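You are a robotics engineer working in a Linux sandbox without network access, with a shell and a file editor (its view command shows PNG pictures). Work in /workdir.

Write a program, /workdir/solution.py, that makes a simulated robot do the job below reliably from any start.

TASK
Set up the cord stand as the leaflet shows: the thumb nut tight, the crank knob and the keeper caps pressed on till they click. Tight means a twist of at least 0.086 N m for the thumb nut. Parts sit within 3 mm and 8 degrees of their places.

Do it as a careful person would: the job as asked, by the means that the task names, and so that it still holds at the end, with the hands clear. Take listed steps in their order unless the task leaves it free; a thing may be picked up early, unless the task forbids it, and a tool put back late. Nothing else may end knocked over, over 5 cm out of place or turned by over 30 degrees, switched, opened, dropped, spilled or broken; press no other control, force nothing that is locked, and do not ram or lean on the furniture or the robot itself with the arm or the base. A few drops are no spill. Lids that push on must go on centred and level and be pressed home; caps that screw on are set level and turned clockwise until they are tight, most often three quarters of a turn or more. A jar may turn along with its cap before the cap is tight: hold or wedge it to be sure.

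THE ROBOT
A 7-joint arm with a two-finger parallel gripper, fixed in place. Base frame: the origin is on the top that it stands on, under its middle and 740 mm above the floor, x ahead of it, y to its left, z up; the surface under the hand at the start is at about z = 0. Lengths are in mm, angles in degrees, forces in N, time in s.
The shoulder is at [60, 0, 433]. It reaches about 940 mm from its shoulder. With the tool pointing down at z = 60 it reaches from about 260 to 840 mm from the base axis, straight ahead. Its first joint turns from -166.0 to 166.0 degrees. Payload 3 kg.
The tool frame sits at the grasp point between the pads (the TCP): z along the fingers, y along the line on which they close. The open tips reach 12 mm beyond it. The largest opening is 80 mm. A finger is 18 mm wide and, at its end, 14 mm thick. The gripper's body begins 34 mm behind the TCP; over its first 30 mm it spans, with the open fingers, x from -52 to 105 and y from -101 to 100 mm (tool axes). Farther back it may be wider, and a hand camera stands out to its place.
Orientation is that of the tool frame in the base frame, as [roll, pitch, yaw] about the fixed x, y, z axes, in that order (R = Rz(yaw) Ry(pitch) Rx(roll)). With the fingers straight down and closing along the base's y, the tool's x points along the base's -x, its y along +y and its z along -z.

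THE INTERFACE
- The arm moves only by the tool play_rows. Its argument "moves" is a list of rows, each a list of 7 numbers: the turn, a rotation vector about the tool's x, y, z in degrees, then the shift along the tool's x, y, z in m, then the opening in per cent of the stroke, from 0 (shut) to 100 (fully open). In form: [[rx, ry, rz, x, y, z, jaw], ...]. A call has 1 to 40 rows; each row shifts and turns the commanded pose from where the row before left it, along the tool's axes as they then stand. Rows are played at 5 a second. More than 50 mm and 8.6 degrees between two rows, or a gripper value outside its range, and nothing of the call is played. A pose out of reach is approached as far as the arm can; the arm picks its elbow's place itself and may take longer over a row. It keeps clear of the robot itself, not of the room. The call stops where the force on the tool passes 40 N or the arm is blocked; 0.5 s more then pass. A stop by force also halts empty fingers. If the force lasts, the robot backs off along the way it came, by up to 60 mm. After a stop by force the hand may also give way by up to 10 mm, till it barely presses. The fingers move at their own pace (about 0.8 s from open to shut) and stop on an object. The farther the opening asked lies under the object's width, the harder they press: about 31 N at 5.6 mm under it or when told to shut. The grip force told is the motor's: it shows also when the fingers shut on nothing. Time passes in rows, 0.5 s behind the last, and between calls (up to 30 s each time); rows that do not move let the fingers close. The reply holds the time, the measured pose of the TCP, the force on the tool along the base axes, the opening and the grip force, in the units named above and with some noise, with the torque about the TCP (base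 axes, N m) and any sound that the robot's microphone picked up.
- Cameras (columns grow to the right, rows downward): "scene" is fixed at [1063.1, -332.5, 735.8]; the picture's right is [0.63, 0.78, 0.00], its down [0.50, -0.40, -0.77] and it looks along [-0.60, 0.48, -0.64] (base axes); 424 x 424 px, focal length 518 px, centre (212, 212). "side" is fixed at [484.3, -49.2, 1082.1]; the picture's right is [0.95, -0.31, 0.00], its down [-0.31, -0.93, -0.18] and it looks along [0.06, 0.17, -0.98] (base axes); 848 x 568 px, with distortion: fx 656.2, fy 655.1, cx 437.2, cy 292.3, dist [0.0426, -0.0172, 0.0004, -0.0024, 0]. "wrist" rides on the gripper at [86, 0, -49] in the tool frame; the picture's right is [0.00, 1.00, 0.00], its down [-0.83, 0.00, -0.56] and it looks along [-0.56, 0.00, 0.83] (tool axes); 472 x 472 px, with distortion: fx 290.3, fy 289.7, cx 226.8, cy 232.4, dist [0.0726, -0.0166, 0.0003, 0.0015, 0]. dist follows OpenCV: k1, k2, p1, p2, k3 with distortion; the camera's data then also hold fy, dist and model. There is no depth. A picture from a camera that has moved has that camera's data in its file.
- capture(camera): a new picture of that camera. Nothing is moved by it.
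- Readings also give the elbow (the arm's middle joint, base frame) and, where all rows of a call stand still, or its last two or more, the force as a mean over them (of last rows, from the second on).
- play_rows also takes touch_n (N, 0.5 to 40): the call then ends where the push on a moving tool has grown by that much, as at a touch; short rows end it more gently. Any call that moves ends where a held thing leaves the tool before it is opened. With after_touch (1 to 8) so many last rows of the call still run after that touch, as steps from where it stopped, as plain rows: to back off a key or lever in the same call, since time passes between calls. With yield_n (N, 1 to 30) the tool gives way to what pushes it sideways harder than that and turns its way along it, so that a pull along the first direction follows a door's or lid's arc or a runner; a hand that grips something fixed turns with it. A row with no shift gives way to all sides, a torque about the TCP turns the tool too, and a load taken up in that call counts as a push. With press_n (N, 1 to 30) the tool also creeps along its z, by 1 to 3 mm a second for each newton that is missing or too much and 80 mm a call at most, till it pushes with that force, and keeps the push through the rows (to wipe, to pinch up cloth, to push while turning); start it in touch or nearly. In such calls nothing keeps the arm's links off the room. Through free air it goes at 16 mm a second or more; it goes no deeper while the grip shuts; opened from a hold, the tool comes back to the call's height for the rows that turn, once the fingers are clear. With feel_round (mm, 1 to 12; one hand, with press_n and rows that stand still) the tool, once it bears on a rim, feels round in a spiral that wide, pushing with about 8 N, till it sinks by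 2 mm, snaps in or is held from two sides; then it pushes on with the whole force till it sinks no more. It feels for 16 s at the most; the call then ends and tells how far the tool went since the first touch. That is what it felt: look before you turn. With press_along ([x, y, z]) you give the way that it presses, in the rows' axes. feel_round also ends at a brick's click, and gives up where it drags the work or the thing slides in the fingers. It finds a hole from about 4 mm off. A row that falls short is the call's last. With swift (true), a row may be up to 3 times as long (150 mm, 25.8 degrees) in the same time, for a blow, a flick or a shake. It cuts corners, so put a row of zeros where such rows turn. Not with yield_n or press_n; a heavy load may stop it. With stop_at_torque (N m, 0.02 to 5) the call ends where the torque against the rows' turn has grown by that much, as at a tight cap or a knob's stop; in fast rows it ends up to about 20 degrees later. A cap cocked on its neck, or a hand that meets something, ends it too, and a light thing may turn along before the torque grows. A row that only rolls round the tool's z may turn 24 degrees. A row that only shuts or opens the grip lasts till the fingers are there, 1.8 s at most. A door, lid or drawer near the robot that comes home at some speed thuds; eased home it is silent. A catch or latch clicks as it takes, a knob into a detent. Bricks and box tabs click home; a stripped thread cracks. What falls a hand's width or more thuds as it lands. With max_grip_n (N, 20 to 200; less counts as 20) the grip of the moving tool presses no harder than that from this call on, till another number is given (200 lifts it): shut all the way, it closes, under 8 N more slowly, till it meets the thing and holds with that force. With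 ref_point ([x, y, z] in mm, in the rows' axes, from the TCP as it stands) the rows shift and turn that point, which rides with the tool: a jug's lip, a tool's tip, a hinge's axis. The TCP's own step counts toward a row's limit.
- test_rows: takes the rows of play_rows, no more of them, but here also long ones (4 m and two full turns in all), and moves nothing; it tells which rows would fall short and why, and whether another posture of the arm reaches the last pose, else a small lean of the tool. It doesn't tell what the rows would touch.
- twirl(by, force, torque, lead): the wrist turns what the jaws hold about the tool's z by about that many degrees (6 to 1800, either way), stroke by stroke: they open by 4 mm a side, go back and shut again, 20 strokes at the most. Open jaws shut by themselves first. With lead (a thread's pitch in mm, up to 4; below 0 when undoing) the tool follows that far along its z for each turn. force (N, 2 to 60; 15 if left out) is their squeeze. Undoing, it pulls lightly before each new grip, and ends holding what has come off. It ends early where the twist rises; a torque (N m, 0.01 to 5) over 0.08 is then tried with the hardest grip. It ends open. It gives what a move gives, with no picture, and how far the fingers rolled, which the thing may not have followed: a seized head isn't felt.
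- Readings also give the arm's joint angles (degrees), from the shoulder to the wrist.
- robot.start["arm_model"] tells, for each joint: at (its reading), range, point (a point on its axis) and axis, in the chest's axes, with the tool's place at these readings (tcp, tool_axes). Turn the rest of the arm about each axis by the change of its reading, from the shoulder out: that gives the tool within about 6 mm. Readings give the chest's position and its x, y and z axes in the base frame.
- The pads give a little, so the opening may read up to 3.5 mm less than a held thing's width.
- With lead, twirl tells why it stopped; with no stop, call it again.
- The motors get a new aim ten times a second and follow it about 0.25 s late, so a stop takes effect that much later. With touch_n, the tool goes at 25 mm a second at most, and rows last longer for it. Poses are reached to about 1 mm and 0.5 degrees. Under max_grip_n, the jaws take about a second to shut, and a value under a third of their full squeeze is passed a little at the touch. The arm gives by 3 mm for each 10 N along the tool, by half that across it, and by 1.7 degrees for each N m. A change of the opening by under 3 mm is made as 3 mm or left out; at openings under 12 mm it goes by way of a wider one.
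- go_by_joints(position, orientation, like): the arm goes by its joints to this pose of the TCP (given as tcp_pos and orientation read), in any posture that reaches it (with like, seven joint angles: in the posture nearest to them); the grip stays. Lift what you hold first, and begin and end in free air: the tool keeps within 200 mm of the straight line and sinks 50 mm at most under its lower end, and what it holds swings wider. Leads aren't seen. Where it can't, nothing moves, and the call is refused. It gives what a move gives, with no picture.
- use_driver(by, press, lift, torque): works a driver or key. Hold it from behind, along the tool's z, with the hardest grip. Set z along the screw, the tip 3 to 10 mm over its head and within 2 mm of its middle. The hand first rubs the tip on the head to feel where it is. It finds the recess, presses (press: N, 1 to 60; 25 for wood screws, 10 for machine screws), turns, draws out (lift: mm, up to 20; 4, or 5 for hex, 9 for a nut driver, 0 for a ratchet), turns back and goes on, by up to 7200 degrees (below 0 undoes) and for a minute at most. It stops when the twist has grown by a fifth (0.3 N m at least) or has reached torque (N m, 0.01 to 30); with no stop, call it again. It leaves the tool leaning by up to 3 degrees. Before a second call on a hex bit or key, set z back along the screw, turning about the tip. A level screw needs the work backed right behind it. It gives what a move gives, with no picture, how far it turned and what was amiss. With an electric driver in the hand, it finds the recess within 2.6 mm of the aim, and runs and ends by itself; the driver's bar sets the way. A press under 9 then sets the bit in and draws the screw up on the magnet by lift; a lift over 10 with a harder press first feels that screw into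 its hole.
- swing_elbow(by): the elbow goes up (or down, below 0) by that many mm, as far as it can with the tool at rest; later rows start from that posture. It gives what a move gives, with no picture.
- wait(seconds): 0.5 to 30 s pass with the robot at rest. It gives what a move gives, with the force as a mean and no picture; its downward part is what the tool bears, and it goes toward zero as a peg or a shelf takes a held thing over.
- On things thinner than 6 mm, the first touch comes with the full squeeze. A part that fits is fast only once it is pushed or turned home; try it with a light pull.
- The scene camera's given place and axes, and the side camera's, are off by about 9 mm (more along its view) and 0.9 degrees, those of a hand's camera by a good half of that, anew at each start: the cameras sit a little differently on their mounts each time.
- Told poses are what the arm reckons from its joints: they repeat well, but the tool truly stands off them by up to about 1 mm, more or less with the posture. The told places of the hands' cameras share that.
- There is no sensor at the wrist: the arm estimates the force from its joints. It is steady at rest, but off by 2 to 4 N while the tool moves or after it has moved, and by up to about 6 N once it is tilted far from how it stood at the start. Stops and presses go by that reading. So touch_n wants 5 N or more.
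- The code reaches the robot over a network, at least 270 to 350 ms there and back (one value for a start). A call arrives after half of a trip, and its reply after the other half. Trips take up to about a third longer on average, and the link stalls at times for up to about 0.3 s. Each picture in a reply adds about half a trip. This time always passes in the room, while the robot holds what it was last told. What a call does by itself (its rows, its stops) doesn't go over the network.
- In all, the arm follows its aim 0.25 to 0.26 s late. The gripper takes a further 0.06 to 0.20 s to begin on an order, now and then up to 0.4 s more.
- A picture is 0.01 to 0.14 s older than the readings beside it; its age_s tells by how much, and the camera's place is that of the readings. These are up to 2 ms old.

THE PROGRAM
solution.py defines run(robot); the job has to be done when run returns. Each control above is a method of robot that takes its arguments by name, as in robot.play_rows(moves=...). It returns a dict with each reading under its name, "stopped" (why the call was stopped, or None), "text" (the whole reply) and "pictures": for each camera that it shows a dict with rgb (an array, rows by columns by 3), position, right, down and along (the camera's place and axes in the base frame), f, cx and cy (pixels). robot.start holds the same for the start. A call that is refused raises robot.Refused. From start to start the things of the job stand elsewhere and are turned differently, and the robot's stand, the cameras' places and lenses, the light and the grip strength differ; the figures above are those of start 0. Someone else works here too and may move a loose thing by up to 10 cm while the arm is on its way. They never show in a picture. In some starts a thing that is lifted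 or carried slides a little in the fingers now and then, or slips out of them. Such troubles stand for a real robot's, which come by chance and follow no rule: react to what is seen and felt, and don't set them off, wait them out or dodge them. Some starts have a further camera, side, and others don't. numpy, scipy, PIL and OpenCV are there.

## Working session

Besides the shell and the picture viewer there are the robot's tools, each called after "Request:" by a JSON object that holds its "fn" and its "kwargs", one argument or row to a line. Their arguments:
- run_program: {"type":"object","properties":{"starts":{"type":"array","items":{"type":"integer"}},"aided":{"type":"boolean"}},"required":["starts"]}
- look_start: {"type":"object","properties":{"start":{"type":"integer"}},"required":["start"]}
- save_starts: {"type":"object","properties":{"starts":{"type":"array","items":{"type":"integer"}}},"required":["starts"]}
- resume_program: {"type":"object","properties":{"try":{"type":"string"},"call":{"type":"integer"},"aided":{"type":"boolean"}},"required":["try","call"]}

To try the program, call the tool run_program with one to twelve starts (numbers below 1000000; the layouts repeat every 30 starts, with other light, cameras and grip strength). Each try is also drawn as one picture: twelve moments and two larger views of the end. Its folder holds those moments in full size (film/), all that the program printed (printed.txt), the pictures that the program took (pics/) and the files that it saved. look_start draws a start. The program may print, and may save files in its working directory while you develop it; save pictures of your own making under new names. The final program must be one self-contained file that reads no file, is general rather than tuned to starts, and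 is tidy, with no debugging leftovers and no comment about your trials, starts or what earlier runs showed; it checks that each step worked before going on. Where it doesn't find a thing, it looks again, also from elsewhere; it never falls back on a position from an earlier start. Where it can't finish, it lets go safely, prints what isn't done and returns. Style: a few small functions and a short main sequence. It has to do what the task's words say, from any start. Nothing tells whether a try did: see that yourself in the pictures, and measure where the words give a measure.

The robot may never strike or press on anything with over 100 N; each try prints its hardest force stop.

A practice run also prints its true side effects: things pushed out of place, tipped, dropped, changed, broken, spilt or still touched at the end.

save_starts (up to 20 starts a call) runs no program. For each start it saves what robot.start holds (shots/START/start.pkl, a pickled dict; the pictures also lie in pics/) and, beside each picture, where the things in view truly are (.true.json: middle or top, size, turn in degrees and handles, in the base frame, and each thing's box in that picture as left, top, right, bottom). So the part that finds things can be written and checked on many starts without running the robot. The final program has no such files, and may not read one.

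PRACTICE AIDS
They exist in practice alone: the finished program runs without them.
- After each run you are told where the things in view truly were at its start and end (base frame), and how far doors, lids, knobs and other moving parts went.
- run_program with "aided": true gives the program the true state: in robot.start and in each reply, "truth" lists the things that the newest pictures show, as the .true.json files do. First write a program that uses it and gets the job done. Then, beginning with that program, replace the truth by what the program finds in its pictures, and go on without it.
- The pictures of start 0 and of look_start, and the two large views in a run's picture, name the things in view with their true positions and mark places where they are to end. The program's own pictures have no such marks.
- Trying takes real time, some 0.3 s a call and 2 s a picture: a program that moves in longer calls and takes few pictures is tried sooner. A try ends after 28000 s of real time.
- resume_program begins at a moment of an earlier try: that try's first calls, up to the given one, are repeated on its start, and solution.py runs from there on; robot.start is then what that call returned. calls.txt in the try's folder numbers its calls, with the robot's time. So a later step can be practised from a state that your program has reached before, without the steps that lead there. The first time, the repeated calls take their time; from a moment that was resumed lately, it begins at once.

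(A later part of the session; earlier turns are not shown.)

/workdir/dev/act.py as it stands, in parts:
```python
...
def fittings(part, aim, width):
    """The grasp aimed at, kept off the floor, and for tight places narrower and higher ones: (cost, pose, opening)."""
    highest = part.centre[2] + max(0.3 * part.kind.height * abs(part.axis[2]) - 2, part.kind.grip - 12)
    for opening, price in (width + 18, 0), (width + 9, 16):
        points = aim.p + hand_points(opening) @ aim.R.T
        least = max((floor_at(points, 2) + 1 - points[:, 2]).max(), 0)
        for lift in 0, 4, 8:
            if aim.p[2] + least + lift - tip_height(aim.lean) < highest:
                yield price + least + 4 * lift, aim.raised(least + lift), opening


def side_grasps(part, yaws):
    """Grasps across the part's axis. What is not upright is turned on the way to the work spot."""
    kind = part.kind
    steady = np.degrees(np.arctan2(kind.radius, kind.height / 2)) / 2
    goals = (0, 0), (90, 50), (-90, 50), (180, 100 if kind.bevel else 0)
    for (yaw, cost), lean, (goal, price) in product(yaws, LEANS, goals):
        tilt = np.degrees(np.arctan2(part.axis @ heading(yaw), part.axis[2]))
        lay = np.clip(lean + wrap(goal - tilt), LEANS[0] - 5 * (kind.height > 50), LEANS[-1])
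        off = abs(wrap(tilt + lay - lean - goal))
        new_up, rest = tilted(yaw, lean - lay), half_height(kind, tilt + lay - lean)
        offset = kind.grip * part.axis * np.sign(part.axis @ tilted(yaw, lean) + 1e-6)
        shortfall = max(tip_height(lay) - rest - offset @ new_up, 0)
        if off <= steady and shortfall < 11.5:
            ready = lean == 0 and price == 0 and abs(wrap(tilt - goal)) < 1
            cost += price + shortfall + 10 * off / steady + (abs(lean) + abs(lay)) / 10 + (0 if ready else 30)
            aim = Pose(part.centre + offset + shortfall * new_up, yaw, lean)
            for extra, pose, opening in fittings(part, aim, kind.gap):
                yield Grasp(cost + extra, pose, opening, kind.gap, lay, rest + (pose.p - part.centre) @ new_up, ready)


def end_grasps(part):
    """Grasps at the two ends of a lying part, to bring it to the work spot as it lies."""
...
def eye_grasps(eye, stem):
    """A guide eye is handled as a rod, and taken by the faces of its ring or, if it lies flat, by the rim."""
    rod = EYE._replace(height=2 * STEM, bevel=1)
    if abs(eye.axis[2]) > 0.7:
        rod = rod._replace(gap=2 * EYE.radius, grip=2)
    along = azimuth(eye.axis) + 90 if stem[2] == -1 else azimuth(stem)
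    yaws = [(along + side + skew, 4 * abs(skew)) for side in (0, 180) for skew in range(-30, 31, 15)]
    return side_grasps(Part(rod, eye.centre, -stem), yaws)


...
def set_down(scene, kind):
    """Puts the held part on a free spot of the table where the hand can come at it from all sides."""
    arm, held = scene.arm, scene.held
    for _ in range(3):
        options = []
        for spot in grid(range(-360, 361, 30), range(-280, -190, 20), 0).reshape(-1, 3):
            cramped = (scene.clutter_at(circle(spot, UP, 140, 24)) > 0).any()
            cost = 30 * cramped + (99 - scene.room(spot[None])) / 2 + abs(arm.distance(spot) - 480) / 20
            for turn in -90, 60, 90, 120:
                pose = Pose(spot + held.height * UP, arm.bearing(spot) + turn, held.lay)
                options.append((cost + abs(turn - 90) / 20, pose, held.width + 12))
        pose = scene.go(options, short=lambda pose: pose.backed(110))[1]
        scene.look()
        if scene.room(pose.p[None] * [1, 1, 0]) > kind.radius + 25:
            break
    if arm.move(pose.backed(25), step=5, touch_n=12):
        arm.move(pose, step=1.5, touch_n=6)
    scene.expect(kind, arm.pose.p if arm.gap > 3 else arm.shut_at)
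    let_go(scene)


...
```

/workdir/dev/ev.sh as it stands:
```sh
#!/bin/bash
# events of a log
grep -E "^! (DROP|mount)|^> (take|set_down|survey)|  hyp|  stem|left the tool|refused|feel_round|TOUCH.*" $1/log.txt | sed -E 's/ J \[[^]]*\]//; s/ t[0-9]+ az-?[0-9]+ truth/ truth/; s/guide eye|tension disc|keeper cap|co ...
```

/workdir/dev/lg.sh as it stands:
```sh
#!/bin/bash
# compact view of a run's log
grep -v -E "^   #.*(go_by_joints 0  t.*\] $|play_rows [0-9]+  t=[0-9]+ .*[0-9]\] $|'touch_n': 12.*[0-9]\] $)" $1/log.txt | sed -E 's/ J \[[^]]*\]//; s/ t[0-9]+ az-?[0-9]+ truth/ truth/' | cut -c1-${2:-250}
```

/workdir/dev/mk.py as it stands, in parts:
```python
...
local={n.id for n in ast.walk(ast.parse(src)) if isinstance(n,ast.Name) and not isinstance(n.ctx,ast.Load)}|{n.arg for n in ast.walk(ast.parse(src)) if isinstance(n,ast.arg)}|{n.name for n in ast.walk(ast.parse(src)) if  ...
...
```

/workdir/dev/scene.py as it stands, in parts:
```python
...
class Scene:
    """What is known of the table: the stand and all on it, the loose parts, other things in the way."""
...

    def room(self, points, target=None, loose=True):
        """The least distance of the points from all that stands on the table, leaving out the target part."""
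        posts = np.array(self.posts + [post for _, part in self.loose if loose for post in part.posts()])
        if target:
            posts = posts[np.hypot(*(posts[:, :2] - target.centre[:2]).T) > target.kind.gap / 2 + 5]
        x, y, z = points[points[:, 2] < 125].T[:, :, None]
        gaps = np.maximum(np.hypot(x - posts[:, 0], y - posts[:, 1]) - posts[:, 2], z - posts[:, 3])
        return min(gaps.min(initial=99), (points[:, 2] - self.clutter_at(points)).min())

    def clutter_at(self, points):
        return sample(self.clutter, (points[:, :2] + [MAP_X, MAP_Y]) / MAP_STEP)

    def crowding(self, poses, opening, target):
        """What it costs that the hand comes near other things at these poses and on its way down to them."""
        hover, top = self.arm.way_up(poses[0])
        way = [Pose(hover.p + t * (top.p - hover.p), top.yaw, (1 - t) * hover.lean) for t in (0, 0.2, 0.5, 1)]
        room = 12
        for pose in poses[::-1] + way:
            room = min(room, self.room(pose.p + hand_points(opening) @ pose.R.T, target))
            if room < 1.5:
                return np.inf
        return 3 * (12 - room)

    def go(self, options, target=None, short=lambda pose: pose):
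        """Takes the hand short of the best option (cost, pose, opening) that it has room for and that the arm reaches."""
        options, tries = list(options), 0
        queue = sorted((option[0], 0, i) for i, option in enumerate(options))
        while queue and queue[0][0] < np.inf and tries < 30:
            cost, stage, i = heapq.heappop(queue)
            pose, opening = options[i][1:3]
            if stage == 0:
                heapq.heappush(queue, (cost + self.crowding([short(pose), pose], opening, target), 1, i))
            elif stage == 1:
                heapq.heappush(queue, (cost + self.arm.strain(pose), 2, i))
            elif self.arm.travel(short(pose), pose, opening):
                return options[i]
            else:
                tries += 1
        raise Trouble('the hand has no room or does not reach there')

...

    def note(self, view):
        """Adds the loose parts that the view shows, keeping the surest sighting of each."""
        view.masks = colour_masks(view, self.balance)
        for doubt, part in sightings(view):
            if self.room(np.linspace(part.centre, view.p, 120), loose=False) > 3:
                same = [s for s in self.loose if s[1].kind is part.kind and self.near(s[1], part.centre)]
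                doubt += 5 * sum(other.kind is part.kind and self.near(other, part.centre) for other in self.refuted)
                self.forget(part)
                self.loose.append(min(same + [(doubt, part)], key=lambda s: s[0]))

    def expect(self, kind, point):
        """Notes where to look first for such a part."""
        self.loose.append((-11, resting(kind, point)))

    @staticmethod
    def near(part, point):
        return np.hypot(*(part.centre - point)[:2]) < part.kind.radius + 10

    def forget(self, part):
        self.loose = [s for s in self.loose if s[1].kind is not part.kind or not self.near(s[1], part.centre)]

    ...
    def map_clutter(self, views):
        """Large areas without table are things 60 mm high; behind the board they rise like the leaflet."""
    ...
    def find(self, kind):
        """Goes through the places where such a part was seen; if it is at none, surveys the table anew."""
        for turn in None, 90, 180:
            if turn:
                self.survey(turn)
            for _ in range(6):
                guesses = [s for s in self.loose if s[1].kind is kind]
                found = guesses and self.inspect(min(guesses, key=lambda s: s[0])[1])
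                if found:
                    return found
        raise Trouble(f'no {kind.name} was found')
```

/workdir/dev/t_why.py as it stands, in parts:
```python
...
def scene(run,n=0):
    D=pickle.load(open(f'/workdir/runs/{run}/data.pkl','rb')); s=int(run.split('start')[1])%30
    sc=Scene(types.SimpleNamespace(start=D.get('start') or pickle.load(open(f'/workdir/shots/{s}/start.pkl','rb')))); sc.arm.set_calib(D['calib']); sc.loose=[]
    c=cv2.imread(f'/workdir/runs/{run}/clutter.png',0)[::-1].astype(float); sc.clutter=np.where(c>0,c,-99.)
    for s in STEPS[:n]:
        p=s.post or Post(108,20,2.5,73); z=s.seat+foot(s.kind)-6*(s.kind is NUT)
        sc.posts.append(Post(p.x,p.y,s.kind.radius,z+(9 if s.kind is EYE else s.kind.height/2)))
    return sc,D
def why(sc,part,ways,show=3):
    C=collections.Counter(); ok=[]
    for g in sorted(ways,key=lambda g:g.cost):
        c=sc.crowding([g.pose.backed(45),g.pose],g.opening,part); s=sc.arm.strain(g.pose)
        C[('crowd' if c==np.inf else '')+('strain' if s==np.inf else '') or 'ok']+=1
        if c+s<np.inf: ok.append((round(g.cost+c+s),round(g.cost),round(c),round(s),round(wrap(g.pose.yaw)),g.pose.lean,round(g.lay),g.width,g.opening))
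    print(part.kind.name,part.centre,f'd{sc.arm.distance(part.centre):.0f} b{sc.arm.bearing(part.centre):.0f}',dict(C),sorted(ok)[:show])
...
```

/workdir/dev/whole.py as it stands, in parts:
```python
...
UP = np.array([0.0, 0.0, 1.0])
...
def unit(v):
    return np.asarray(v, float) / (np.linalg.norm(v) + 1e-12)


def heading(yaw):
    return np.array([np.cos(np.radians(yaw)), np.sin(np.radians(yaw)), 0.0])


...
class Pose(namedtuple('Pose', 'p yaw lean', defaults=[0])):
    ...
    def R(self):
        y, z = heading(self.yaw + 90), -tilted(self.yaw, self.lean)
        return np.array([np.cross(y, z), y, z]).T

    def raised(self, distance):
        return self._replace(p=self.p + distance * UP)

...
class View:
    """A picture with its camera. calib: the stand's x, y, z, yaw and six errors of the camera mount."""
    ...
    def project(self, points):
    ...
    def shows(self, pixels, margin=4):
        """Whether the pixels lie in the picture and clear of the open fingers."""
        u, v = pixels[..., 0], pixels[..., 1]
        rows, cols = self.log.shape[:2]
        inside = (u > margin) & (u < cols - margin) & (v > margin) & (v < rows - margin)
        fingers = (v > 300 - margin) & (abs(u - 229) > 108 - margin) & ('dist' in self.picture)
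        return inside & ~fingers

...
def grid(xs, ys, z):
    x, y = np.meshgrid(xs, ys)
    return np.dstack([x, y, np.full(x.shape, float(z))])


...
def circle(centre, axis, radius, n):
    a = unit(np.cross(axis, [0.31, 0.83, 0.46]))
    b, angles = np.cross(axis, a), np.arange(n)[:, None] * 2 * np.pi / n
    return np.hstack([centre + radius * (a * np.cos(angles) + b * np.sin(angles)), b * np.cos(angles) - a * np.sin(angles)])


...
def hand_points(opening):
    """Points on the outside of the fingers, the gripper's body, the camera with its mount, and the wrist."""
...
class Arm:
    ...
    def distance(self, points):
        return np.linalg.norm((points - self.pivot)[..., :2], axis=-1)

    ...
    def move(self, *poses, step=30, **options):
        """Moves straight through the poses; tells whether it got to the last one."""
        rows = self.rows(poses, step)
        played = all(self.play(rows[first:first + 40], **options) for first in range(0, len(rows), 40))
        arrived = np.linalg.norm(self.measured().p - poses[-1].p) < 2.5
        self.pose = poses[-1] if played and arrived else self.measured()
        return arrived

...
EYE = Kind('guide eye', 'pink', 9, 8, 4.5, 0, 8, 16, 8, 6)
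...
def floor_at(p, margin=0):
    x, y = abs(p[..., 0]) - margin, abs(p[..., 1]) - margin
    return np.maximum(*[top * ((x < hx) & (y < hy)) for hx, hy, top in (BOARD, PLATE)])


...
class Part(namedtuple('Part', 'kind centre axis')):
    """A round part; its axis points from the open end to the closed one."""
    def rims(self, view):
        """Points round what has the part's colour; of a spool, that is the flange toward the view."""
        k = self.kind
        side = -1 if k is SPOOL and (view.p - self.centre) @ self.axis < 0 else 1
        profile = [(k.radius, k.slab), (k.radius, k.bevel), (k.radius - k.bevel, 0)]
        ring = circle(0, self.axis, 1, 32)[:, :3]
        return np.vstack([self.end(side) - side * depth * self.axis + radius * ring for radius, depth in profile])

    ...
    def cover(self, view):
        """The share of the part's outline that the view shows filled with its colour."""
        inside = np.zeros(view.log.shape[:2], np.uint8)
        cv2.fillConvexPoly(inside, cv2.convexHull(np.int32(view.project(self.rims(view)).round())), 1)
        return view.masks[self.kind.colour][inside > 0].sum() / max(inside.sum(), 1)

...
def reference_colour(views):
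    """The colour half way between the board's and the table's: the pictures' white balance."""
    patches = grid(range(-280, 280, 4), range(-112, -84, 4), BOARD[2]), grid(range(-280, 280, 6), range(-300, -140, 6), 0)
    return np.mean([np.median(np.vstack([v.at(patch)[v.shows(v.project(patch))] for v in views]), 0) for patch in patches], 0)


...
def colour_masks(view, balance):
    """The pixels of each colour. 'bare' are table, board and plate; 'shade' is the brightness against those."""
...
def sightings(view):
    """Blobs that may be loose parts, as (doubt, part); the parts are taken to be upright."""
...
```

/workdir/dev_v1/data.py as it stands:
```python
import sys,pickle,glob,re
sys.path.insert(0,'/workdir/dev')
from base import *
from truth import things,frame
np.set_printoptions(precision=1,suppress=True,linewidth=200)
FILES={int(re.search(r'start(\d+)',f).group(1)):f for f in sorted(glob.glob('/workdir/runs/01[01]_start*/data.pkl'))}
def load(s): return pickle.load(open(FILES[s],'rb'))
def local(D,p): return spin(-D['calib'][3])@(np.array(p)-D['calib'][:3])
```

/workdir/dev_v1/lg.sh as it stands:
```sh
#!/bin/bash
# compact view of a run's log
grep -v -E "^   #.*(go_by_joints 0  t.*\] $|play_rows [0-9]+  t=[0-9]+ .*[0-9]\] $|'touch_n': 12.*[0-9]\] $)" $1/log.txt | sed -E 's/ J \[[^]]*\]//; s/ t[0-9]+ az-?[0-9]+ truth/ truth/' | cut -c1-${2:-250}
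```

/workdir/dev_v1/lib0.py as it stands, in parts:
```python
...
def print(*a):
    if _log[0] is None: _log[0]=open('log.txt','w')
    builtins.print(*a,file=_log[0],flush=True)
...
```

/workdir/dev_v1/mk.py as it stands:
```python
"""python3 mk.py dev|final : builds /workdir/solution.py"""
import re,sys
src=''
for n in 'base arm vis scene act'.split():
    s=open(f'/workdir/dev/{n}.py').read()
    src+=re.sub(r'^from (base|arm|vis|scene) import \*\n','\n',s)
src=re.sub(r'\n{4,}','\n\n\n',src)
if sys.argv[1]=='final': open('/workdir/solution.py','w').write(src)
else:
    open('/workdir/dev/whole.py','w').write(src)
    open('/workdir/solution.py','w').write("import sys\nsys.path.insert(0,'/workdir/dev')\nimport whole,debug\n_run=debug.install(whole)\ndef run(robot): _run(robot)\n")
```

```bash
cd /workdir/dev; python3 - <<'E'
s=open('scene.py').read()
a=s.index('    def room(self'); b=s.index('    def clutter_at')
s=s[:a]+'''    def room(self, points, target=None, least_radius=0):
        """The least distance of the points from all that stands on the table but the target and smaller loose parts."""
        posts = np.array(self.posts + [post for _, part in self.loose if part.kind.radius > least_radius for post in part.posts()])
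        if target:
            posts = posts[np.hypot(*(posts[:, :2] - target.centre[:2]).T) > target.kind.gap / 2 + 5]
        x, y, z = points[points[:, 2] < 125].T[:, :, None]
        gaps = np.maximum(np.hypot(x - posts[:, 0], y - posts[:, 1]) - posts[:, 2], z - posts[:, 3])
        return min(gaps.min(initial=99), (points[:, 2] - self.clutter_at(points)).min())

'''+s[b:]
a=s.index('        room = 12\n'); b=s.index('    def go(self')
s=s[:a]+'''        cost = 0
        for pose in poses[::-1] + way:
            points = pose.p + hand_points(opening) @ pose.R.T
            room = self.room(points, target)
            if room < 1.5 and self.room(points, target, least_radius=20) < 1.5:
                return np.inf
            cost = max(cost, 3 * (12 - room) if room >= 1.5 else 300)
        return cost

'''+s[b:]
s=s.replace('''        """What it costs that the hand comes near other things at these poses and on its way down to them."""''',
'''        """What it costs that the hand comes near other things at these poses and on its way down to them.
        Small loose parts are seen with doubt, so they do not rule a pose out."""''')
a=s.index('    def note(self'); b=s.index('    def expect(')
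s=s[:a]+'''    def note(self, view):
        """Strikes out the sightings that the view belies and adds its own, keeping the surest of each part."""
        def belied(part):
            shown = view.shows(view.project(part.rims(view))).all() and np.linalg.norm(part.centre - view.p) < 300
            return shown and part.cover(view) < 0.05 and self.room(np.linspace(part.centre, view.p, 120), part) > 10
        view.masks = colour_masks(view, self.balance)
        self.loose = [(doubt, part) for doubt, part in self.loose if doubt < -5 or not belied(part)]
        for doubt, part in sightings(view):
            if self.room(np.linspace(part.centre, view.p, 120), least_radius=99) > 3:
                same = [s for s in self.loose if s[1].kind is part.kind and self.near(s[1], part.centre)]
                doubt += 5 * sum(other.kind is part.kind and self.near(other, part.centre) for other in self.refuted)
                self.forget(part)
                self.loose.append(min(same + [(doubt, part)], key=lambda s: s[0]))

'''+s[b:]
open('scene.py','w').write(s)
s=open('act.py').read()
s=s.replace("kind.height / 2)) / 2\n","kind.height / 2)) / 3\n")
s=s.replace("abs(arm.distance(spot) - 480) / 20","abs(arm.distance(spot) - 480) / 6")
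s=s.replace("        arm.move(pose, step=1.5, touch_n=6)","        arm.move(pose.raised(-1), step=1.5, touch_n=6)")
s=s.replace("    for _ in range(6):\n        try:","    for _ in range(10):\n        try:")
open('act.py','w').write(s)
E
python3 mk.py dev; cat > t_note.py <<'E'
# survey pictures of the stored layouts: does pruning lose true parts?
from data import *
import types,pickle,act
from act import *
for s in sorted(FILES):
    D=load(s); V=[View(p,D['calib']) for p in D['cal']+D['survey']]
    sc=Scene(types.SimpleNamespace(start=pickle.load(open(f'/workdir/shots/{s}/start.pkl','rb')))); sc.balance=reference_colour(V)
    for v in V: v.masks=colour_masks(v,sc.balance)
    sc.map_clutter(V)
    for v in V: sc.note(v)
    T=[(t['name'].split()[-1],local(D,t['centre'])) for t in D['truth'] if t['name'].split()[-1] in('spool','knob','cap','wheel','roller','spring','nut','eye','disc')]
    used=set(); miss=[]
    for k,p in T:
        m=[i for i,(d,x) in enumerate(sc.loose) if np.linalg.norm((x.centre-p)[:2])<(30 if k=='spool' else 14) and x.kind.name.endswith(k)]
        used|=set(m)
        if not m: miss.append(k)
    print(s,'miss',miss,'FP',[f'{x.kind.name.split()[-1]}({x.centre[0]:.0f},{x.centre[1]:.0f}){d:.0f}' for i,(d,x) in enumerate(sc.loose) if i not in used])
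E
python3 t_note.py
```

```text
undefined: set() lines 1176 longest 131
eye [(0, 0, 0, 44, 8), (51, 50, -40, 40, 18), (44, 45, -37, 45, 8)]
0 miss [] FP ['roller(14,-61)15', 'spring(-5,-65)12', 'spring(29,-64)12', 'eye(-284,-7)2']
3 miss [] FP ['spring(-9,-66)12', 'spring(25,-58)12', 'spool(-547,-211)5']
5 miss [] FP ['roller(13,-60)14', 'disc(-251,36)5', 'cap(279,-145)5', 'spring(26,-59)12', 'spring(-9,-65)12']
7 miss [] FP ['disc(-257,41)5', 'disc(-192,56)4', 'eye(-280,-13)3', 'eye(318,-79)3', 'knob(302,-92)2', 'spring(-8,-65)12', 'spring(25,-59)12']
9 miss [] FP ['cap(96,78)2', 'nut(229,42)2', 'nut(163,204)5', 'eye(338,7)4', 'spring(248,-126)5', 'spring(27,-59)12', 'spring(-10,-64)12']
10 miss [] FP ['roller(5,-62)14', 'eye(-283,-15)3', 'spring(-8,-66)12', 'spring(30,-63)13']
11 miss ['spool'] FP ['roller(13,-59)14', 'eye(-283,-12)3', 'eye(262,-139)2', 'spring(-9,-65)12', 'spring(26,-58)13', 'spool(-559,-210)5']
12 miss [] FP ['spring(45,-97)3', 'cap(55,-86)2', 'roller(12,-59)14', 'eye(-283,-14)3', 'spring(-4,-59)12', 'spring(30,-63)12']
17 miss [] FP ['roller(7,-60)14', 'disc(-190,24)5', 'spring(-5,-65)11', 'spring(26,-65)12']
18 miss [] FP ['roller(12,-59)14', 'disc(-205,61)5', 'eye(-282,-13)3', 'nut(370,-320)6', 'spring(-9,-66)12', 'spring(30,-64)13', 'spool(-556,-208)5']
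19 miss [] FP ['roller(7,-60)14', 'disc(-275,28)5', 'spring(26,-65)12', 'spring(-5,-65)11', 'eye(-284,-9)2']
23 miss [] FP ['cap(245,-133)4', 'roller(15,-61)15', 'disc(-280,85)4', 'disc(-166,46)6', 'spring(26,-65)12', 'spring(-5,-66)11']
27 miss [] FP ['cap(211,-181)4', 'disc(14,-41)4', 'roller(14,-62)15', 'spring(-6,-65)12', 'eye(301,-101)4', 'spring(26,-65)13']
29 miss [] FP ['eye(207,-157)3', 'roller(14,-60)15', 'spring(30,270)6', 'eye(210,-188)4', 'spring(-5,-65)11', 'spring(27,-65)12']
```

```bash
cd /workdir/dev; python3 - <<'E'
s=open('scene.py').read()
s=s.replace("""        posts = np.array(self.posts + [post for _, part in self.loose if part.kind.radius > least_radius for post in part.posts()])
""","""        parts = [part for doubt, part in self.loose if doubt < 10 and part.kind.radius > least_radius]
        posts = np.array(self.posts + [post for part in parts for post in part.posts()])
""")
open('scene.py','w').write(s)
E
python3 mk.py dev
```

```text
undefined: set() lines 1177 longest 128
eye [(0, 0, 0, 44, 8), (51, 50, -40, 40, 18), (44, 45, -37, 45, 8)]
```

Request:
{"fn": "run_program", "kwargs": {
  "starts": [2,7,9,4],
  "aided": true
}}

```text
start 2: the program ran to its end; ended at 3180 s after 1651 calls; force stops 0; side effects: none; picture: runs/029_start2/film.png
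truly, at the start (base frame, mm): cord spool middle [779.0, 307.0, 37.0], turned 26.0 degrees; guide eye middle [689.0, 378.0, 33.0], turned -45.0 degrees; tension disc middle [376.0, 72.0, 19.0], turned -135.0 degrees; cord spool middle [674.0, 152.0, 33.0], turned -162.0 degrees; guide eye middle [640.0, 329.0, 33.0], turned -45.0 degrees; tension disc middle [337.0, 33.0, 19.0], turned -135.0 degrees; tension spring middle [247.0, 97.0, 8.0], turned -101.0 degrees; measuring wheel middle [441.0, -26.0, 21.0], turned -86.0 degrees; pinch roller middle [234.0, -35.0, 7.0], turned -42.0 degrees; thumb nut middle [348.0, 205.0, 7.0], turned -55.0 degrees; crank knob middle [279.0, 71.0, 17.0], turned -12.0 degrees; keeper cap middle [609.0, 511.0, 8.0], turned 15.0 degrees; keeper cap middle [604.0, 434.0, 17.0], turned -69.0 degrees; keeper cap middle [392.0, 222.0, 17.0], turned 47.0 degrees
truly, at the end (base frame, mm): cord spool middle [613.0, 226.0, 51.0], turned 26.0 degrees; guide eye middle [524.0, 234.0, 47.0], turned -135.0 degrees; tension disc middle [515.0, 182.0, 52.0], turned -90.0 degrees; cord spool middle [559.0, 280.0, 51.0], turned 132.0 degrees; guide eye middle [567.0, 191.0, 47.0], turned 45.0 degrees; tension disc middle [515.0, 182.0, 58.0], turned -75.0 degrees; tension spring middle [515.0, 182.0, 69.0], turned 38.0 degrees; measuring wheel middle [474.0, 113.0, 61.0], turned -135.0 degrees; pinch roller middle [436.0, 151.0, 56.0], turned -28.0 degrees; thumb nut middle [515.0, 182.0, 83.0], turned 168.0 degrees; crank knob middle [454.0, 93.0, 74.0], turned -121.0 degrees; keeper cap middle [474.0, 113.0, 81.0], turned -91.0 degrees; keeper cap middle [559.0, 280.0, 88.0], turned 24.0 degrees; keeper cap middle [613.0, 226.0, 88.0],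 turned 32.0 degrees; cord stand base middle [517.0, 184.0, 51.0], turned -135.0 degrees; cord stand parts board middle [517.0, 184.0, 10.0], turned -135.0 degrees
guide eye: the part has slipped
guide eye: the part has slipped
guide eye: the part has slipped
guide eye: the hand has no room or does not reach there
guide eye: the hand has no room or does not reach there
guide eye: the hand has no room or does not reach there
spring: the part has slipped
thumb nut: the part has slipped
thumb nut: the part has slipped
cord spool: the part has slipped
keeper cap: the part has slipped
The cord stand is set up.

start 7: the program ran to its end; ended at 970 s after 589 calls; force stops 0; side effects: none; picture: runs/029_start7/film.png
truly, at the start (base frame, mm): cord spool middle [737.0, 269.0, 37.0], turned -135.0 degrees; guide eye middle [689.0, 308.0, 33.0], turned -45.0 degrees; tension disc middle [376.0, 2.0, 19.0], turned -135.0 degrees; cord spool middle [692.0, 198.0, 37.0], turned -135.0 degrees; guide eye middle [640.0, 258.0, 33.0], turned -45.0 degrees; tension disc middle [337.0, -37.0, 19.0], turned -135.0 degrees; tension spring middle [266.0, -80.0, 5.0], turned -45.0 degrees; measuring wheel middle [415.0, -80.0, 21.0], turned -135.0 degrees; pinch roller middle [180.0, 30.0, 7.0], turned -17.0 degrees; thumb nut middle [479.0, 257.0, 10.0], turned 0.0 degrees; crank knob middle [218.0, -43.0, 8.0], turned -176.0 degrees; keeper cap middle [670.0, 500.0, 8.0], turned -170.0 degrees; keeper cap middle [683.0, 397.0, 8.0], turned 13.0 degrees; keeper cap middle [383.0, 143.0, 17.0], turned -116.0 degrees
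truly, at the end (base frame, mm): cord spool middle [737.0, 269.0, 37.0], turned -135.0 degrees; guide eye middle [566.0, 120.0, 47.0], turned 45.0 degrees; tension disc middle [376.0, 2.0, 19.0], turned -135.0 degrees; cord spool middle [692.0, 198.0, 37.0], turned -135.0 degrees; guide eye middle [530.0, 242.0, 24.0], turned 71.0 degrees; tension disc middle [337.0, -37.0, 19.0], turned -135.0 degrees; tension spring middle [266.0, -80.0, 5.0], turned -45.0 degrees; measuring wheel middle [415.0, -80.0, 21.0], turned -135.0 degrees; pinch roller middle [180.0, 30.0, 7.0], turned -17.0 degrees; thumb nut middle [479.0, 257.0, 10.0], turned 0.0 degrees; crank knob middle [218.0, -43.0, 8.0], turned -176.0 degrees; keeper cap middle [670.0, 500.0, 8.0], turned -170.0 degrees; keeper cap middle [683.0, 397.0, 8.0], turned 13.0 degrees; keeper cap middle [383.0, 143.0, 17.0], turned -116.0 degrees; cord stand base middle [516.0, 113.0, 51.0], turned -135.0 degrees; cord stand parts board middle [516.0, 113.0, 10.0], turned -135.0 degrees
guide eye: the part has slipped
guide eye: the part has slipped
guide eye: the part has slipped
guide eye: the fingers did not find the part
guide eye: the fingers did not find the part
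guide eye: the fingers did not find the part
guide eye: the fingers did not find the part
guide eye: the fingers did not find the part
guide eye: the fingers did not find the part
guide eye: the fingers did not find the part
guide eye: the fingers did not find the part
guide eye: the fingers did not find the part
Stopped: the guide eye could not be mounted. Not done: guide eye, tension disc, tension disc, spring, thumb nut, pinch roller, measuring wheel, crank knob, cord spool, cord spool, keeper cap, keeper cap, keeper cap

start 9: the program ran to its end; ended at 3523 s after 2154 calls; force stops 0; side effects: cs knob on the floor; picture: runs/029_start9/film.png
truly, at the start (base frame, mm): cord spool middle [607.0, 150.0, 37.0], turned -152.0 degrees; guide eye middle [548.0, 166.0, 33.0], turned -45.0 degrees; tension disc middle [235.0, -140.0, 19.0], turned -135.0 degrees; cord spool middle [542.0, -26.0, 37.0], turned 144.0 degrees; guide eye middle [499.0, 117.0, 33.0], turned -45.0 degrees; tension disc middle [196.0, -179.0, 19.0], turned -135.0 degrees; tension spring middle [53.0, -307.0, 8.0], turned -163.0 degrees; measuring wheel middle [274.0, -221.0, 21.0], turned -135.0 degrees; pinch roller middle [52.0, -193.0, 7.0], turned -176.0 degrees; thumb nut middle [313.0, 158.0, 7.0], turned 99.0 degrees; crank knob middle [133.0, -256.0, 8.0], turned -138.0 degrees; keeper cap middle [403.0, 293.0, 8.0], turned -157.0 degrees; keeper cap middle [472.0, 286.0, 8.0], turned -69.0 degrees; keeper cap middle [424.0, 184.0, 17.0], turned 33.0 degrees; cord stand leaflet middle [518.0, -275.0, 133.0], turned -137.0 degrees; cord stand base middle [375.0, -28.0, 51.0], turned -135.0 degrees
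truly, at the end (base frame, mm): cord spool middle [606.0, 150.0, 37.0], turned -153.0 degrees; guide eye middle [424.0, -21.0, 47.0], turned -135.0 degrees; tension disc middle [372.0, -29.0, 58.0], turned 17.0 degrees; cord spool middle [542.0, -26.0, 37.0], turned 144.0 degrees; guide eye middle [381.0, 21.0, 47.0], turned 43.0 degrees; tension disc middle [372.0, -29.0, 52.0], turned 73.0 degrees; tension spring middle [372.0, -28.0, 69.0], turned -157.0 degrees; measuring wheel middle [332.0, -99.0, 61.0], turned -136.0 degrees; pinch roller middle [293.0, -61.0, 56.0], turned 162.0 degrees; thumb nut middle [373.0, -30.0, 83.0], turned 79.0 degrees; crank knob middle [307.0, 946.0, -732.0], turned 46.0 degrees; keeper cap middle [403.0, 293.0, 8.0], turned -157.0 degrees; keeper cap middle [472.0, 286.0, 8.0], turned -69.0 degrees; keeper cap middle [424.0, 184.0, 17.0], turned 33.0 degrees
thumb nut: the part has slipped
crank knob: the part has slipped
crank knob: no crank knob was found
crank knob: no crank knob was found
crank knob: no crank knob was found
crank knob: no crank knob was found
crank knob: no crank knob was found
crank knob: no crank knob was found
crank knob: no crank knob was found
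crank knob: no crank knob was found
crank knob: no crank knob was found
Stopped: the crank knob could not be mounted. Not done: crank knob, cord spool, cord spool, keeper cap, keeper cap, keeper cap

start 4: the program ran to its end; ended at 1840 s after 1006 calls; force stops 0; side effects: none; picture: runs/029_start4/film.png
truly, at the start (base frame, mm): cord spool middle [722.0, 298.0, 37.0], turned -7.0 degrees; guide eye middle [689.0, 379.0, 33.0], turned -45.0 degrees; tension disc middle [376.0, 72.0, 19.0], turned -135.0 degrees; cord spool middle [580.0, 85.0, 37.0], turned 133.0 degrees; guide eye middle [640.0, 329.0, 33.0], turned -45.0 degrees; tension disc middle [337.0, 33.0, 19.0], turned -135.0 degrees; tension spring middle [291.0, 105.0, 17.0], turned 165.0 degrees; measuring wheel middle [435.0, -42.0, 21.0], turned 120.0 degrees; pinch roller middle [230.0, -41.0, 7.0], turned -6.0 degrees; thumb nut middle [395.0, 324.0, 7.0], turned 39.0 degrees; crank knob middle [242.0, 34.0, 17.0], turned -171.0 degrees; keeper cap middle [552.0, 547.0, 8.0], turned 96.0 degrees; keeper cap middle [508.0, 517.0, 8.0], turned 87.0 degrees; keeper cap middle [291.0, 161.0, 8.0], turned -54.0 degrees; cord stand leaflet middle [674.0, -68.0, 133.0], turned -133.0 degrees; blue cloth middle [394.0, -287.0, 22.0], its own corners [[397.0, -321.0, 9.0], [298.0, -390.0, 10.0], [393.0, -363.0, 25.0], [396.0, -176.0, 1.0]], 21% lying open
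truly, at the end (base frame, mm): cord spool middle [722.0, 298.0, 37.0], turned -7.0 degrees; guide eye middle [565.0, 191.0, 47.0], turned -134.0 degrees; tension disc middle [514.0, 183.0, 58.0], turned -90.0 degrees; cord spool middle [580.0, 85.0, 37.0], turned 133.0 degrees; guide eye middle [523.0, 234.0, 47.0], turned 45.0 degrees; tension disc middle [514.0, 183.0, 52.0], turned -150.0 degrees; tension spring middle [513.0, 182.0, 69.0], turned 145.0 degrees; measuring wheel middle [396.0, 61.0, 20.0], turned 50.0 degrees; pinch roller middle [435.0, 152.0, 56.0], turned 21.0 degrees; thumb nut middle [515.0, 183.0, 83.0], turned -29.0 degrees; crank knob middle [242.0, 32.0, 17.0], turned -91.0 degrees; keeper cap middle [552.0, 547.0, 8.0], turned 96.0 degrees; keeper cap middle [508.0, 517.0, 8.0], turned 87.0 degrees; keeper cap middle [291.0, 161.0, 8.0], turned -54.0 degrees; cord stand base middle [516.0, 184.0, 51.0], turned -135.0 degrees; cord stand parts board middle [516.0, 184.0, 10.0], turned -135.0 degrees
guide eye: the part has slipped
spring: the part has slipped
measuring wheel: the fingers did not find the part
measuring wheel: the fingers did not find the part
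measuring wheel: the fingers did not find the part
measuring wheel: the fingers did not find the part
measuring wheel: the fingers did not find the part
measuring wheel: the fingers did not find the part
measuring wheel: the fingers did not find the part
measuring wheel: the fingers did not find the part
measuring wheel: the fingers did not find the part
measuring wheel: the fingers did not find the part
Stopped: the measuring wheel could not be mounted. Not done: measuring wheel, crank knob, cord spool, cord spool, keeper cap, keeper cap, keeper cap
```

```bash
cd /workdir/dev; e(){ ./ev.sh ../runs/029_start$1 150 | grep -v TOUCH; }; e 2 | grep -B4 -A7 -m1 "no room"; grep -m1 nogo ../runs/029_start2/log.txt | cut -c1-300; echo; e 7 | tail -16 | head -12; ./lg.sh ../runs/029_start7 | grep -B2 "close_on\|TROUBLE the fingers" | grep "#" | tail -3 | cut -c1-150; echo; e 9 | grep -A4 "DROP" | tail -5; echo;  grep -A12 -m1 "DROP meas" ../runs/029_start4/log.txt | cut -c1-130 | head -3; e 4 | tail -9
```

```text
> take G(c0 P([-149.9 -186.5 44. ] y-87 l0) w8/26 lay0 h44 True) d602 rel94 [call 275]
 hyp c-8.6 m3.5 t90 | c0.7 m13.1 t0 | c4.1 m17.1 t90 @[-40.2 30.4 61.1] truth d=[ -0.8 -0.3 -14.1] tilt 0 yaw -180
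 hyp c-5.5 m8.9 t90 | c-0.1 m15.9 t90 | c0.9 m12.6 t0 @[-252. 5.4 16.8] truth d=[10.2 -9.2 -0.8] tilt 82 yaw 49
 stem [0.75, -0.63, -0.17] az-40 truth d=[10.2 -9.2 -2. ] tilt 82 yaw 49
! mount TROUBLE the hand has no room or does not reach there
 hyp c-4.5 m9.1 t90 | c-1.6 m13.1 t0 | c1.4 m15.7 t90 @[-252. 5.5 17.4] truth d=[10.2 -9.3 -1.4] tilt 82 yaw 49
 stem [0.75, -0.63, -0.17] az-40 truth d=[10.2 -9.3 -2. ] tilt 82 yaw 49
! mount TROUBLE the hand has no room or does not reach there
 hyp c-6.0 m7.6 t90 | c-1.0 m13.4 t0 | c2.0 m15.9 t90 @[-251.9 5.6 17.4] truth d=[10.1 -9.4 -1.4] tilt 82 yaw 49
 stem [0.75, -0.63, -0.17] az-40 truth d=[10.1 -9.4 -2. ] tilt 82 yaw 49
! mount TROUBLE the hand has no room or does not reach there
 hyp c-5.1 m10.0 t90 | c0.2 m15.3 t0 | c6.4 m12.4 t40 @[-252.1 5.7 17.3] truth d=[10.3 -9.5 -1.3] tilt 82 yaw 49
  nogo 1148 options guide eye@[-252.     5.4   18. ] t90 az48 near: ['1 pinch roller@[-222.4  -10.5   16. ] t0 az0', '1 spring@[-241.1   -9.4   17. ] t0 az0', '-10 guide eye@[-252.     5.4   18. ] t90 az48']

 hyp c-3.6 m8.9 t86 | c1.2 m14.8 t0 | c4.1 m18.3 t90 @[-91.8 -92.3 17.4] truth d=[-3.7 11.1 7.6] tilt 117 yaw -162
 stem [-0.33, 0.82, 0.47] az112 truth d=[-3.7 11.1 6.8] tilt 117 yaw -162
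> take G(c187 P([-92.8 -89.8 40.8] y-68 l15) w8/26 lay-13 h28 False) d519 rel129 [call 501]
! mount TROUBLE the fingers did not find the part
 hyp c-3.9 m7.6 t87 | c1.9 m14.7 t0 | c3.6 m18.5 t90 @[-92. -92.2 17.2] truth d=[-3.5 11.1 7.8] tilt 117 yaw -162
 stem [-0.33, 0.82, 0.47] az112 truth d=[-3.5 11.1 6.8] tilt 117 yaw -162
> take G(c187 P([-92.9 -89.8 40.8] y112 l-15) w8/26 lay13 h28 False) d519 rel-51 [call 528]
! mount TROUBLE the fingers did not find the part
 hyp c-5.4 m7.8 t78 | c-2.6 m10.5 t90 | c1.6 m14.3 t39 @[-92.9 -92.3 17.4] truth d=[-6.1 10.5 6.6] tilt 115 yaw -158
 stem [-0.46, 0.79, 0.41] az120 truth d=[-6.1 10.5 5.3] tilt 115 yaw -158
> take G(c158 P([-89.3 -98.5 37.1] y-60 l25) w8/26 lay1 h29 False) d513 rel136 [call 555]
! mount TROUBLE the fingers did not find the part

! DROP P([-360. -259.9 183. ] y-90 l0) [0, 0]
 hyp 
> survey 90 [call 846]
> survey 180 [call 910]
! mount TROUBLE no was found

! DROP measuring wheel P([ 79.9  19.7 175.9] y-135 l-0) [-6.0, 3.0]
   #674 play_rows 4  t=1296 [473.0, 114.0, 176.2] F [0.5, -1.2, -0.1] gap 29.4 0.1 J [15, 18, 1, 136, -3, 47, -72] 
   #675 play_rows 6  t=1298 [473.2, 113.9, 176.4] F [-0.6, -0.5, 2.1] gap 0.0 20.8 J [14, 12, 2, 151, -1, 17, -74] 
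 hyp c-6.0 m10.1 t5 | c12.7 m27.6 t90 | c12.9 m30.0 t90 @[171.8 2.8 25.9] truth d=[-0.9 0.8 -5.9] tilt 175 yaw -178
> take G(c55 P([173.3 3.6 45.4] y44 l50) w24/42 lay45 h25 False) d341 rel-101 [call 944]
! mount TROUBLE the fingers did not find the part
 hyp c-5.6 m10.3 t4 | c12.2 m30.4 t90 | c12.3 m28.7 t90 @[172.3 3.1 25.5] truth d=[-0.7 -0.2 -5.5] tilt 177 yaw -175
> take G(c67 P([173.2 3.8 45. ] y37 l35) w24/42 lay31 h26 False) d341 rel-108 [call 971]
! mount TROUBLE the fingers did not find the part
 hyp c-4.8 m10.6 t3 | c12.2 m30.2 t90 | c12.8 m30.3 t90 @[172. 2.6 25.7] truth d=[-0.4 0.3 -5.7] tilt 177 yaw -175
> take G(c106 P([173. 3. 45.2] y-176 l5) w24/42 lay8 h25 False) d340 rel38 [call 998]
! mount TROUBLE the fingers did not find the part
```

```bash
cd /workdir/dev; cat > slips.py <<'E'
import re,glob,sys
for d in sorted(sum([glob.glob(f'/workdir/runs/{p}_*') for p in sys.argv[1:]],[])):
    try: L=open(d+'/log.txt').read().split('\n')
    except Exception: continue
    kind='?'; t0=None; held=False; lifts=0; out=[]; inj=False; p0=None
    for l in L:
        if l.startswith('> mount'): kind=l.split()[-4]
        if l.startswith('! DROP'): inj=True
        m=re.search(r't=(\d+) \[([^]]*)\].*gap ([\d.]+) ([\d.]+)',l)
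        if not m: continue
        t,gap,f=int(m[1]),float(m[3]),float(m[4]); p=[float(x) for x in m[2].split(',')]
        if not held and gap>3 and f>15: held=True; t0=t; p0=p; lifts+=1; inj=False
        elif held and (gap<3 or f<10):
            held=False
            if gap<3 and not inj: out.append(f'{kind}#{lifts}+{t-t0}s z{p[2]:.0f} {l.split()[1][:4]}')
    if lifts: print(d[-11:].strip('/'),lifts,'lifts',out or '')
E
python3 slips.py 013 014 019 022 024 025 028 029
```

```text
025_start2 24 lifts 
025_start7 24 lifts ['?#1+2s z85 play']
028_start2 7 lifts 
028_start4 8 lifts 
028_start7 13 lifts ['eye#4+5s z199 play', 'eye#5+13s z125 play']
028_start9 19 lifts ['nut#12+2s z74 play', 'knob#18+10s z183 go_b']
029_start2 37 lifts ['eye#3+2s z99 play', 'eye#7+8s z210 go_b']
029_start4 15 lifts 
029_start7 6 lifts ['eye#6+8s z209 go_b']
029_start9 19 lifts ['knob#17+10s z183 go_b']
```

```bash
cd /workdir/dev; for r in 028 029; do grep -A70 -m1 "> mount  crank" ../runs/${r}_start9/log.txt | sed -E 's/ J \[[^]]*\]//' | grep -A14 -m1 "> take" | cut -c1-175 | grep -v "cover\|touch_n': 12"; done; grep -A400 -m1 "> mount  crank" ../runs/029_start9/log.txt | grep -E "take|DROP|NEW|left the" | cut -c1-130 | head
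```

```text
> take G(c112 P([338.7 -10.1  15.8] y-33 l45) w16/34 lay-35 h22 False) d269 rel-92 [call 746]
   #750 play_rows 1  t=1434 [126.9, -260.1, 15.7] F [0.4, -0.9, 2.4] gap 14.6 32.5 
   #751 play_rows 9  t=1437 [126.8, -260.3, 87.5] F [0.8, -1.1, -0.7] gap 14.6 33.0 
  inhand [('crank knob', array([ 3.5,  0.4, 14.1]), 90)] tcp err [0.2 0.1 0.5]
> set_down  crank knob [call 752]
   #753 play_rows 9  t=1440 [144.9, -329.4, 183.5] F [-1.8, -0.6, 0.2] gap 14.6 33.0 
   #754 go_by_joints 0  t=1444 [254.3, -279.0, 183.2] F [0.3, -0.9, -0.1] gap 0.0 23.9 ['heard: thud', 'stopped: the held thing left the tool; the commanded pose is now the me
   #755 go_by_joints 0  t=1447 [318.8, -220.2, 183.0] F [-2.0, -1.5, 0.0] gap 0.0 23.6 
   #756 go_by_joints 0  t=1450 [398.7, 31.8, 182.9] F [0.0, -3.3, 0.4] gap 0.0 24.1 
   #757 go_by_joints 0  t=1451 [425.4, 202.8, 183.3] F [0.1, -1.5, 0.3] gap 0.0 24.4 
   #758 go_by_joints 0  t=1454 [519.7, 380.2, 183.1] F [-0.8, -0.7, -0.1] gap 0.0 24.1 
   #760 play_rows 8  t=1456 [519.3, 380.0, 111.8] F [-0.5, -0.8, -0.8] gap 0.0 24.4 
> take G(c85 P([338.7 -10.   15.8] y13 l45) w16/34 lay-35 h22 False) d269 rel-47 [call 723]
   #727 play_rows 1  t=1409 [126.2, -259.6, 15.8] F [-0.9, -0.4, 0.9] gap 14.9 33.1 
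   #728 play_rows 9  t=1411 [127.1, -259.4, 87.1] F [0.4, -0.8, -1.4] gap 14.9 33.0 
  inhand [('crank knob', array([ 2. ,  0.2, 10.6]), 95)] tcp err [-0.8 -0.3  0.1]
> set_down  crank knob [call 729]
   #730 play_rows 9  t=1415 [145.0, -329.9, 183.9] F [-0.8, 0.0, 0.1] gap 14.9 33.5 
   #731 go_by_joints 0  t=1419 [309.1, -231.1, 183.0] F [-1.0, 0.0, -0.4] gap 0.0 25.5 ['heard: thud', 'stopped: the held thing left the tool; the commanded pose is now the me
   #732 go_by_joints 0  t=1421 [318.6, -220.9, 182.8] F [-1.1, -2.7, 0.3] gap 0.0 25.6 
   #733 go_by_joints 0  t=1424 [398.3, 31.0, 183.4] F [-0.4, -2.3, -0.4] gap 0.0 25.8 
   #734 go_by_joints 0  t=1426 [425.4, 202.8, 183.1] F [0.9, -1.9, -0.8] gap 0.0 25.6 
   #735 go_by_joints 0  t=1428 [519.0, 380.1, 182.7] F [0.1, -1.6, 0.3] gap 0.0 25.6 
> take G(c85 P([338.7 -10.   15.8] y13 l45) w16/34 lay-35 h22 False) d269 rel-47 [call 723]
   #731 go_by_joints 0  t=1419 [309.1, -231.1, 183.0] F [-1.0, 0.0, -0.4] gap 0.0 25.5 J [-64, 1, 20, 166, -2, 12, -112] ['heard: 
  NEW knob [182.7 107.3  17. ] 90 [call 738]
> take G(c87 P([190.1 108.7  22.7] y-160 l-5) w16/34 lay-5 h14 False) d350 rel108 [call 765]
! DROP crank knob P([189.8 108.3 112.9] y-160 l-5) [0, 0]
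  NEW knob [186.3 109.4  17. ] 90 [call 773]
! take TROUBLE the part has slipped
> take G(c88 P([193.4 111.   23.4] y18 l10) w16/34 lay10 h14 False) d352 rel-73 [call 811]
! DROP crank knob P([-360.  -259.9  183. ] y-90 l0) [0, 0]
  NEW knob [-641.1 -736.2 -732. ] 90 [call 826]
```

```bash
cd /workdir/dev; python3 - <<'E'
s=open('act.py').read()
s=s.replace("max(0.3 * part.kind.height * abs(part.axis[2]) - 2, part.kind.grip - 12)","max(0.3 * min(part.kind.height, 26) * abs(part.axis[2]) - 2, part.kind.grip - 12)")
s=s.replace('''    """A guide eye is handled as a rod, and taken by the faces of its ring or, if it lies flat, by the rim."""''',
'''    """A guide eye is handled as a rod, and taken by the faces of its ring or, if it lies flat, by the rim.
    To get it out of a tight place, the stem will do too."""''')
s=s.replace('''    return side_grasps(Part(rod, eye.centre, -stem), yaws)
''','''    pieces = [Part(EYE._replace(radius=4), eye.centre + reach * stem, heading(along + 90)) for reach in (22, 32)]
    return [*side_grasps(Part(rod, eye.centre, -stem), yaws), *(way for piece in pieces for way in end_grasps(piece))]
''')
a=s.index("        options = []\n        for spot in grid"); b=s.index("            for turn in -90, 60, 90, 120:")
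s=s[:a]+'''        options = []
        for spot in spots[floor_at(spots, 70) == 0]:
            cramped = (scene.clutter_at(circle(spot, UP, 110, 24)) > 0).any()
            cost = 40 * cramped + (99 - scene.room(spot[None])) / 2 + max(abs(arm.distance(spot) - 480) - 80, 0) / 4
            cost += np.linalg.norm(spot - arm.pose.p) / 20
'''+s[b:]
s=s.replace('''    arm, held = scene.arm, scene.held
    for _ in range(3):''','''    arm, held, spots = scene.arm, scene.held, grid(range(-390, 451, 30), range(-260, 100, 30), 0)
    for _ in range(3):''')
open('act.py','w').write(s)
E
python3 mk.py dev; cat > t_why3.py <<'E'
from t_why import *
sc,D=scene('029_start7',1); p=Part(EYE,np.array([-91.8,-92.3,18]),heading(22)); why(sc,p,eye_grasps(p,unit([-.33,.82,.47])))
sc,D=scene('029_start2',1); p=Part(EYE,np.array([-252,5.4,18]),heading(48)); why(sc,p,eye_grasps(p,unit([.75,-.63,-.17])))
sc,D=scene('029_start2',0); p=Part(EYE,np.array([-72,57.4,25]),UP); why(sc,p,eye_grasps(p,heading(172)))
E
python3 t_why3.py
```

```text
undefined: set() lines 1180 longest 128
eye [(0, 0, 0, 44, 8), (51, 50, -40, 40, 18), (44, 45, -37, 45, 8)]
guide eye [-91.8 -92.3  18. ] d517 b163 {'crowd': 2233, 'ok': 1483} [(94, 94, 0, 0, -68, 25, -3, 8, 26), (96, 95, 0, 1, -68, 15, -13, 8, 26), (96, 96, 0, 0, -68, 30, 2, 8, 26)]
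guide eye [-252.     5.4   18. ] d731 b164 {'crowdstrain': 278, 'crowd': 1754, 'ok': 128, 'strain': 24} [(131, 99, 31, 0, -40, 0, 0, 8, 26), (131, 99, 31, 0, 140, 0, 0, 8, 26), (132, 101, 31, 0, 140, 5, 5, 8, 26)]
guide eye [-72.   57.4  25. ] d580 b154 {'crowd': 1290, 'ok': 28, 'crowdstrain': 303, 'strain': 11} [(132, 94, 31, 8, -8, 15, 15, 18, 36), (136, 95, 30, 11, -8, 20, 20, 18, 36), (146, 125, 21, 0, 157, 15, 15, 8, 26)]
```

```bash
cd /workdir/dev; python3 - <<'E'
s=open('act.py').read()
s=s.replace('''    pieces = [Part(EYE._replace(radius=4), eye.centre + reach * stem, heading(along + 90)) for reach in (22, 32)]
    return [*side_grasps(Part(rod, eye.centre, -stem), yaws), *(way for piece in pieces for way in end_grasps(piece))]
''','''    piece = Part(EYE._replace(radius=4), eye.centre + 26 * stem, heading(along + 90))
    return [*side_grasps(Part(rod, eye.centre, -stem), yaws), *end_grasps(piece)]
''')
open('act.py','w').write(s)
E
echo '{"max":12,"per":2,"seed":2,"tip":0.15,"p":{"*":0.08,"eye":0.12}}' > inject.json; python3 mk.py dev
```

```text
undefined: set() lines 1180 longest 128
eye [(0, 0, 0, 44, 8), (51, 50, -40, 40, 18), (44, 45, -37, 45, 8)]
```

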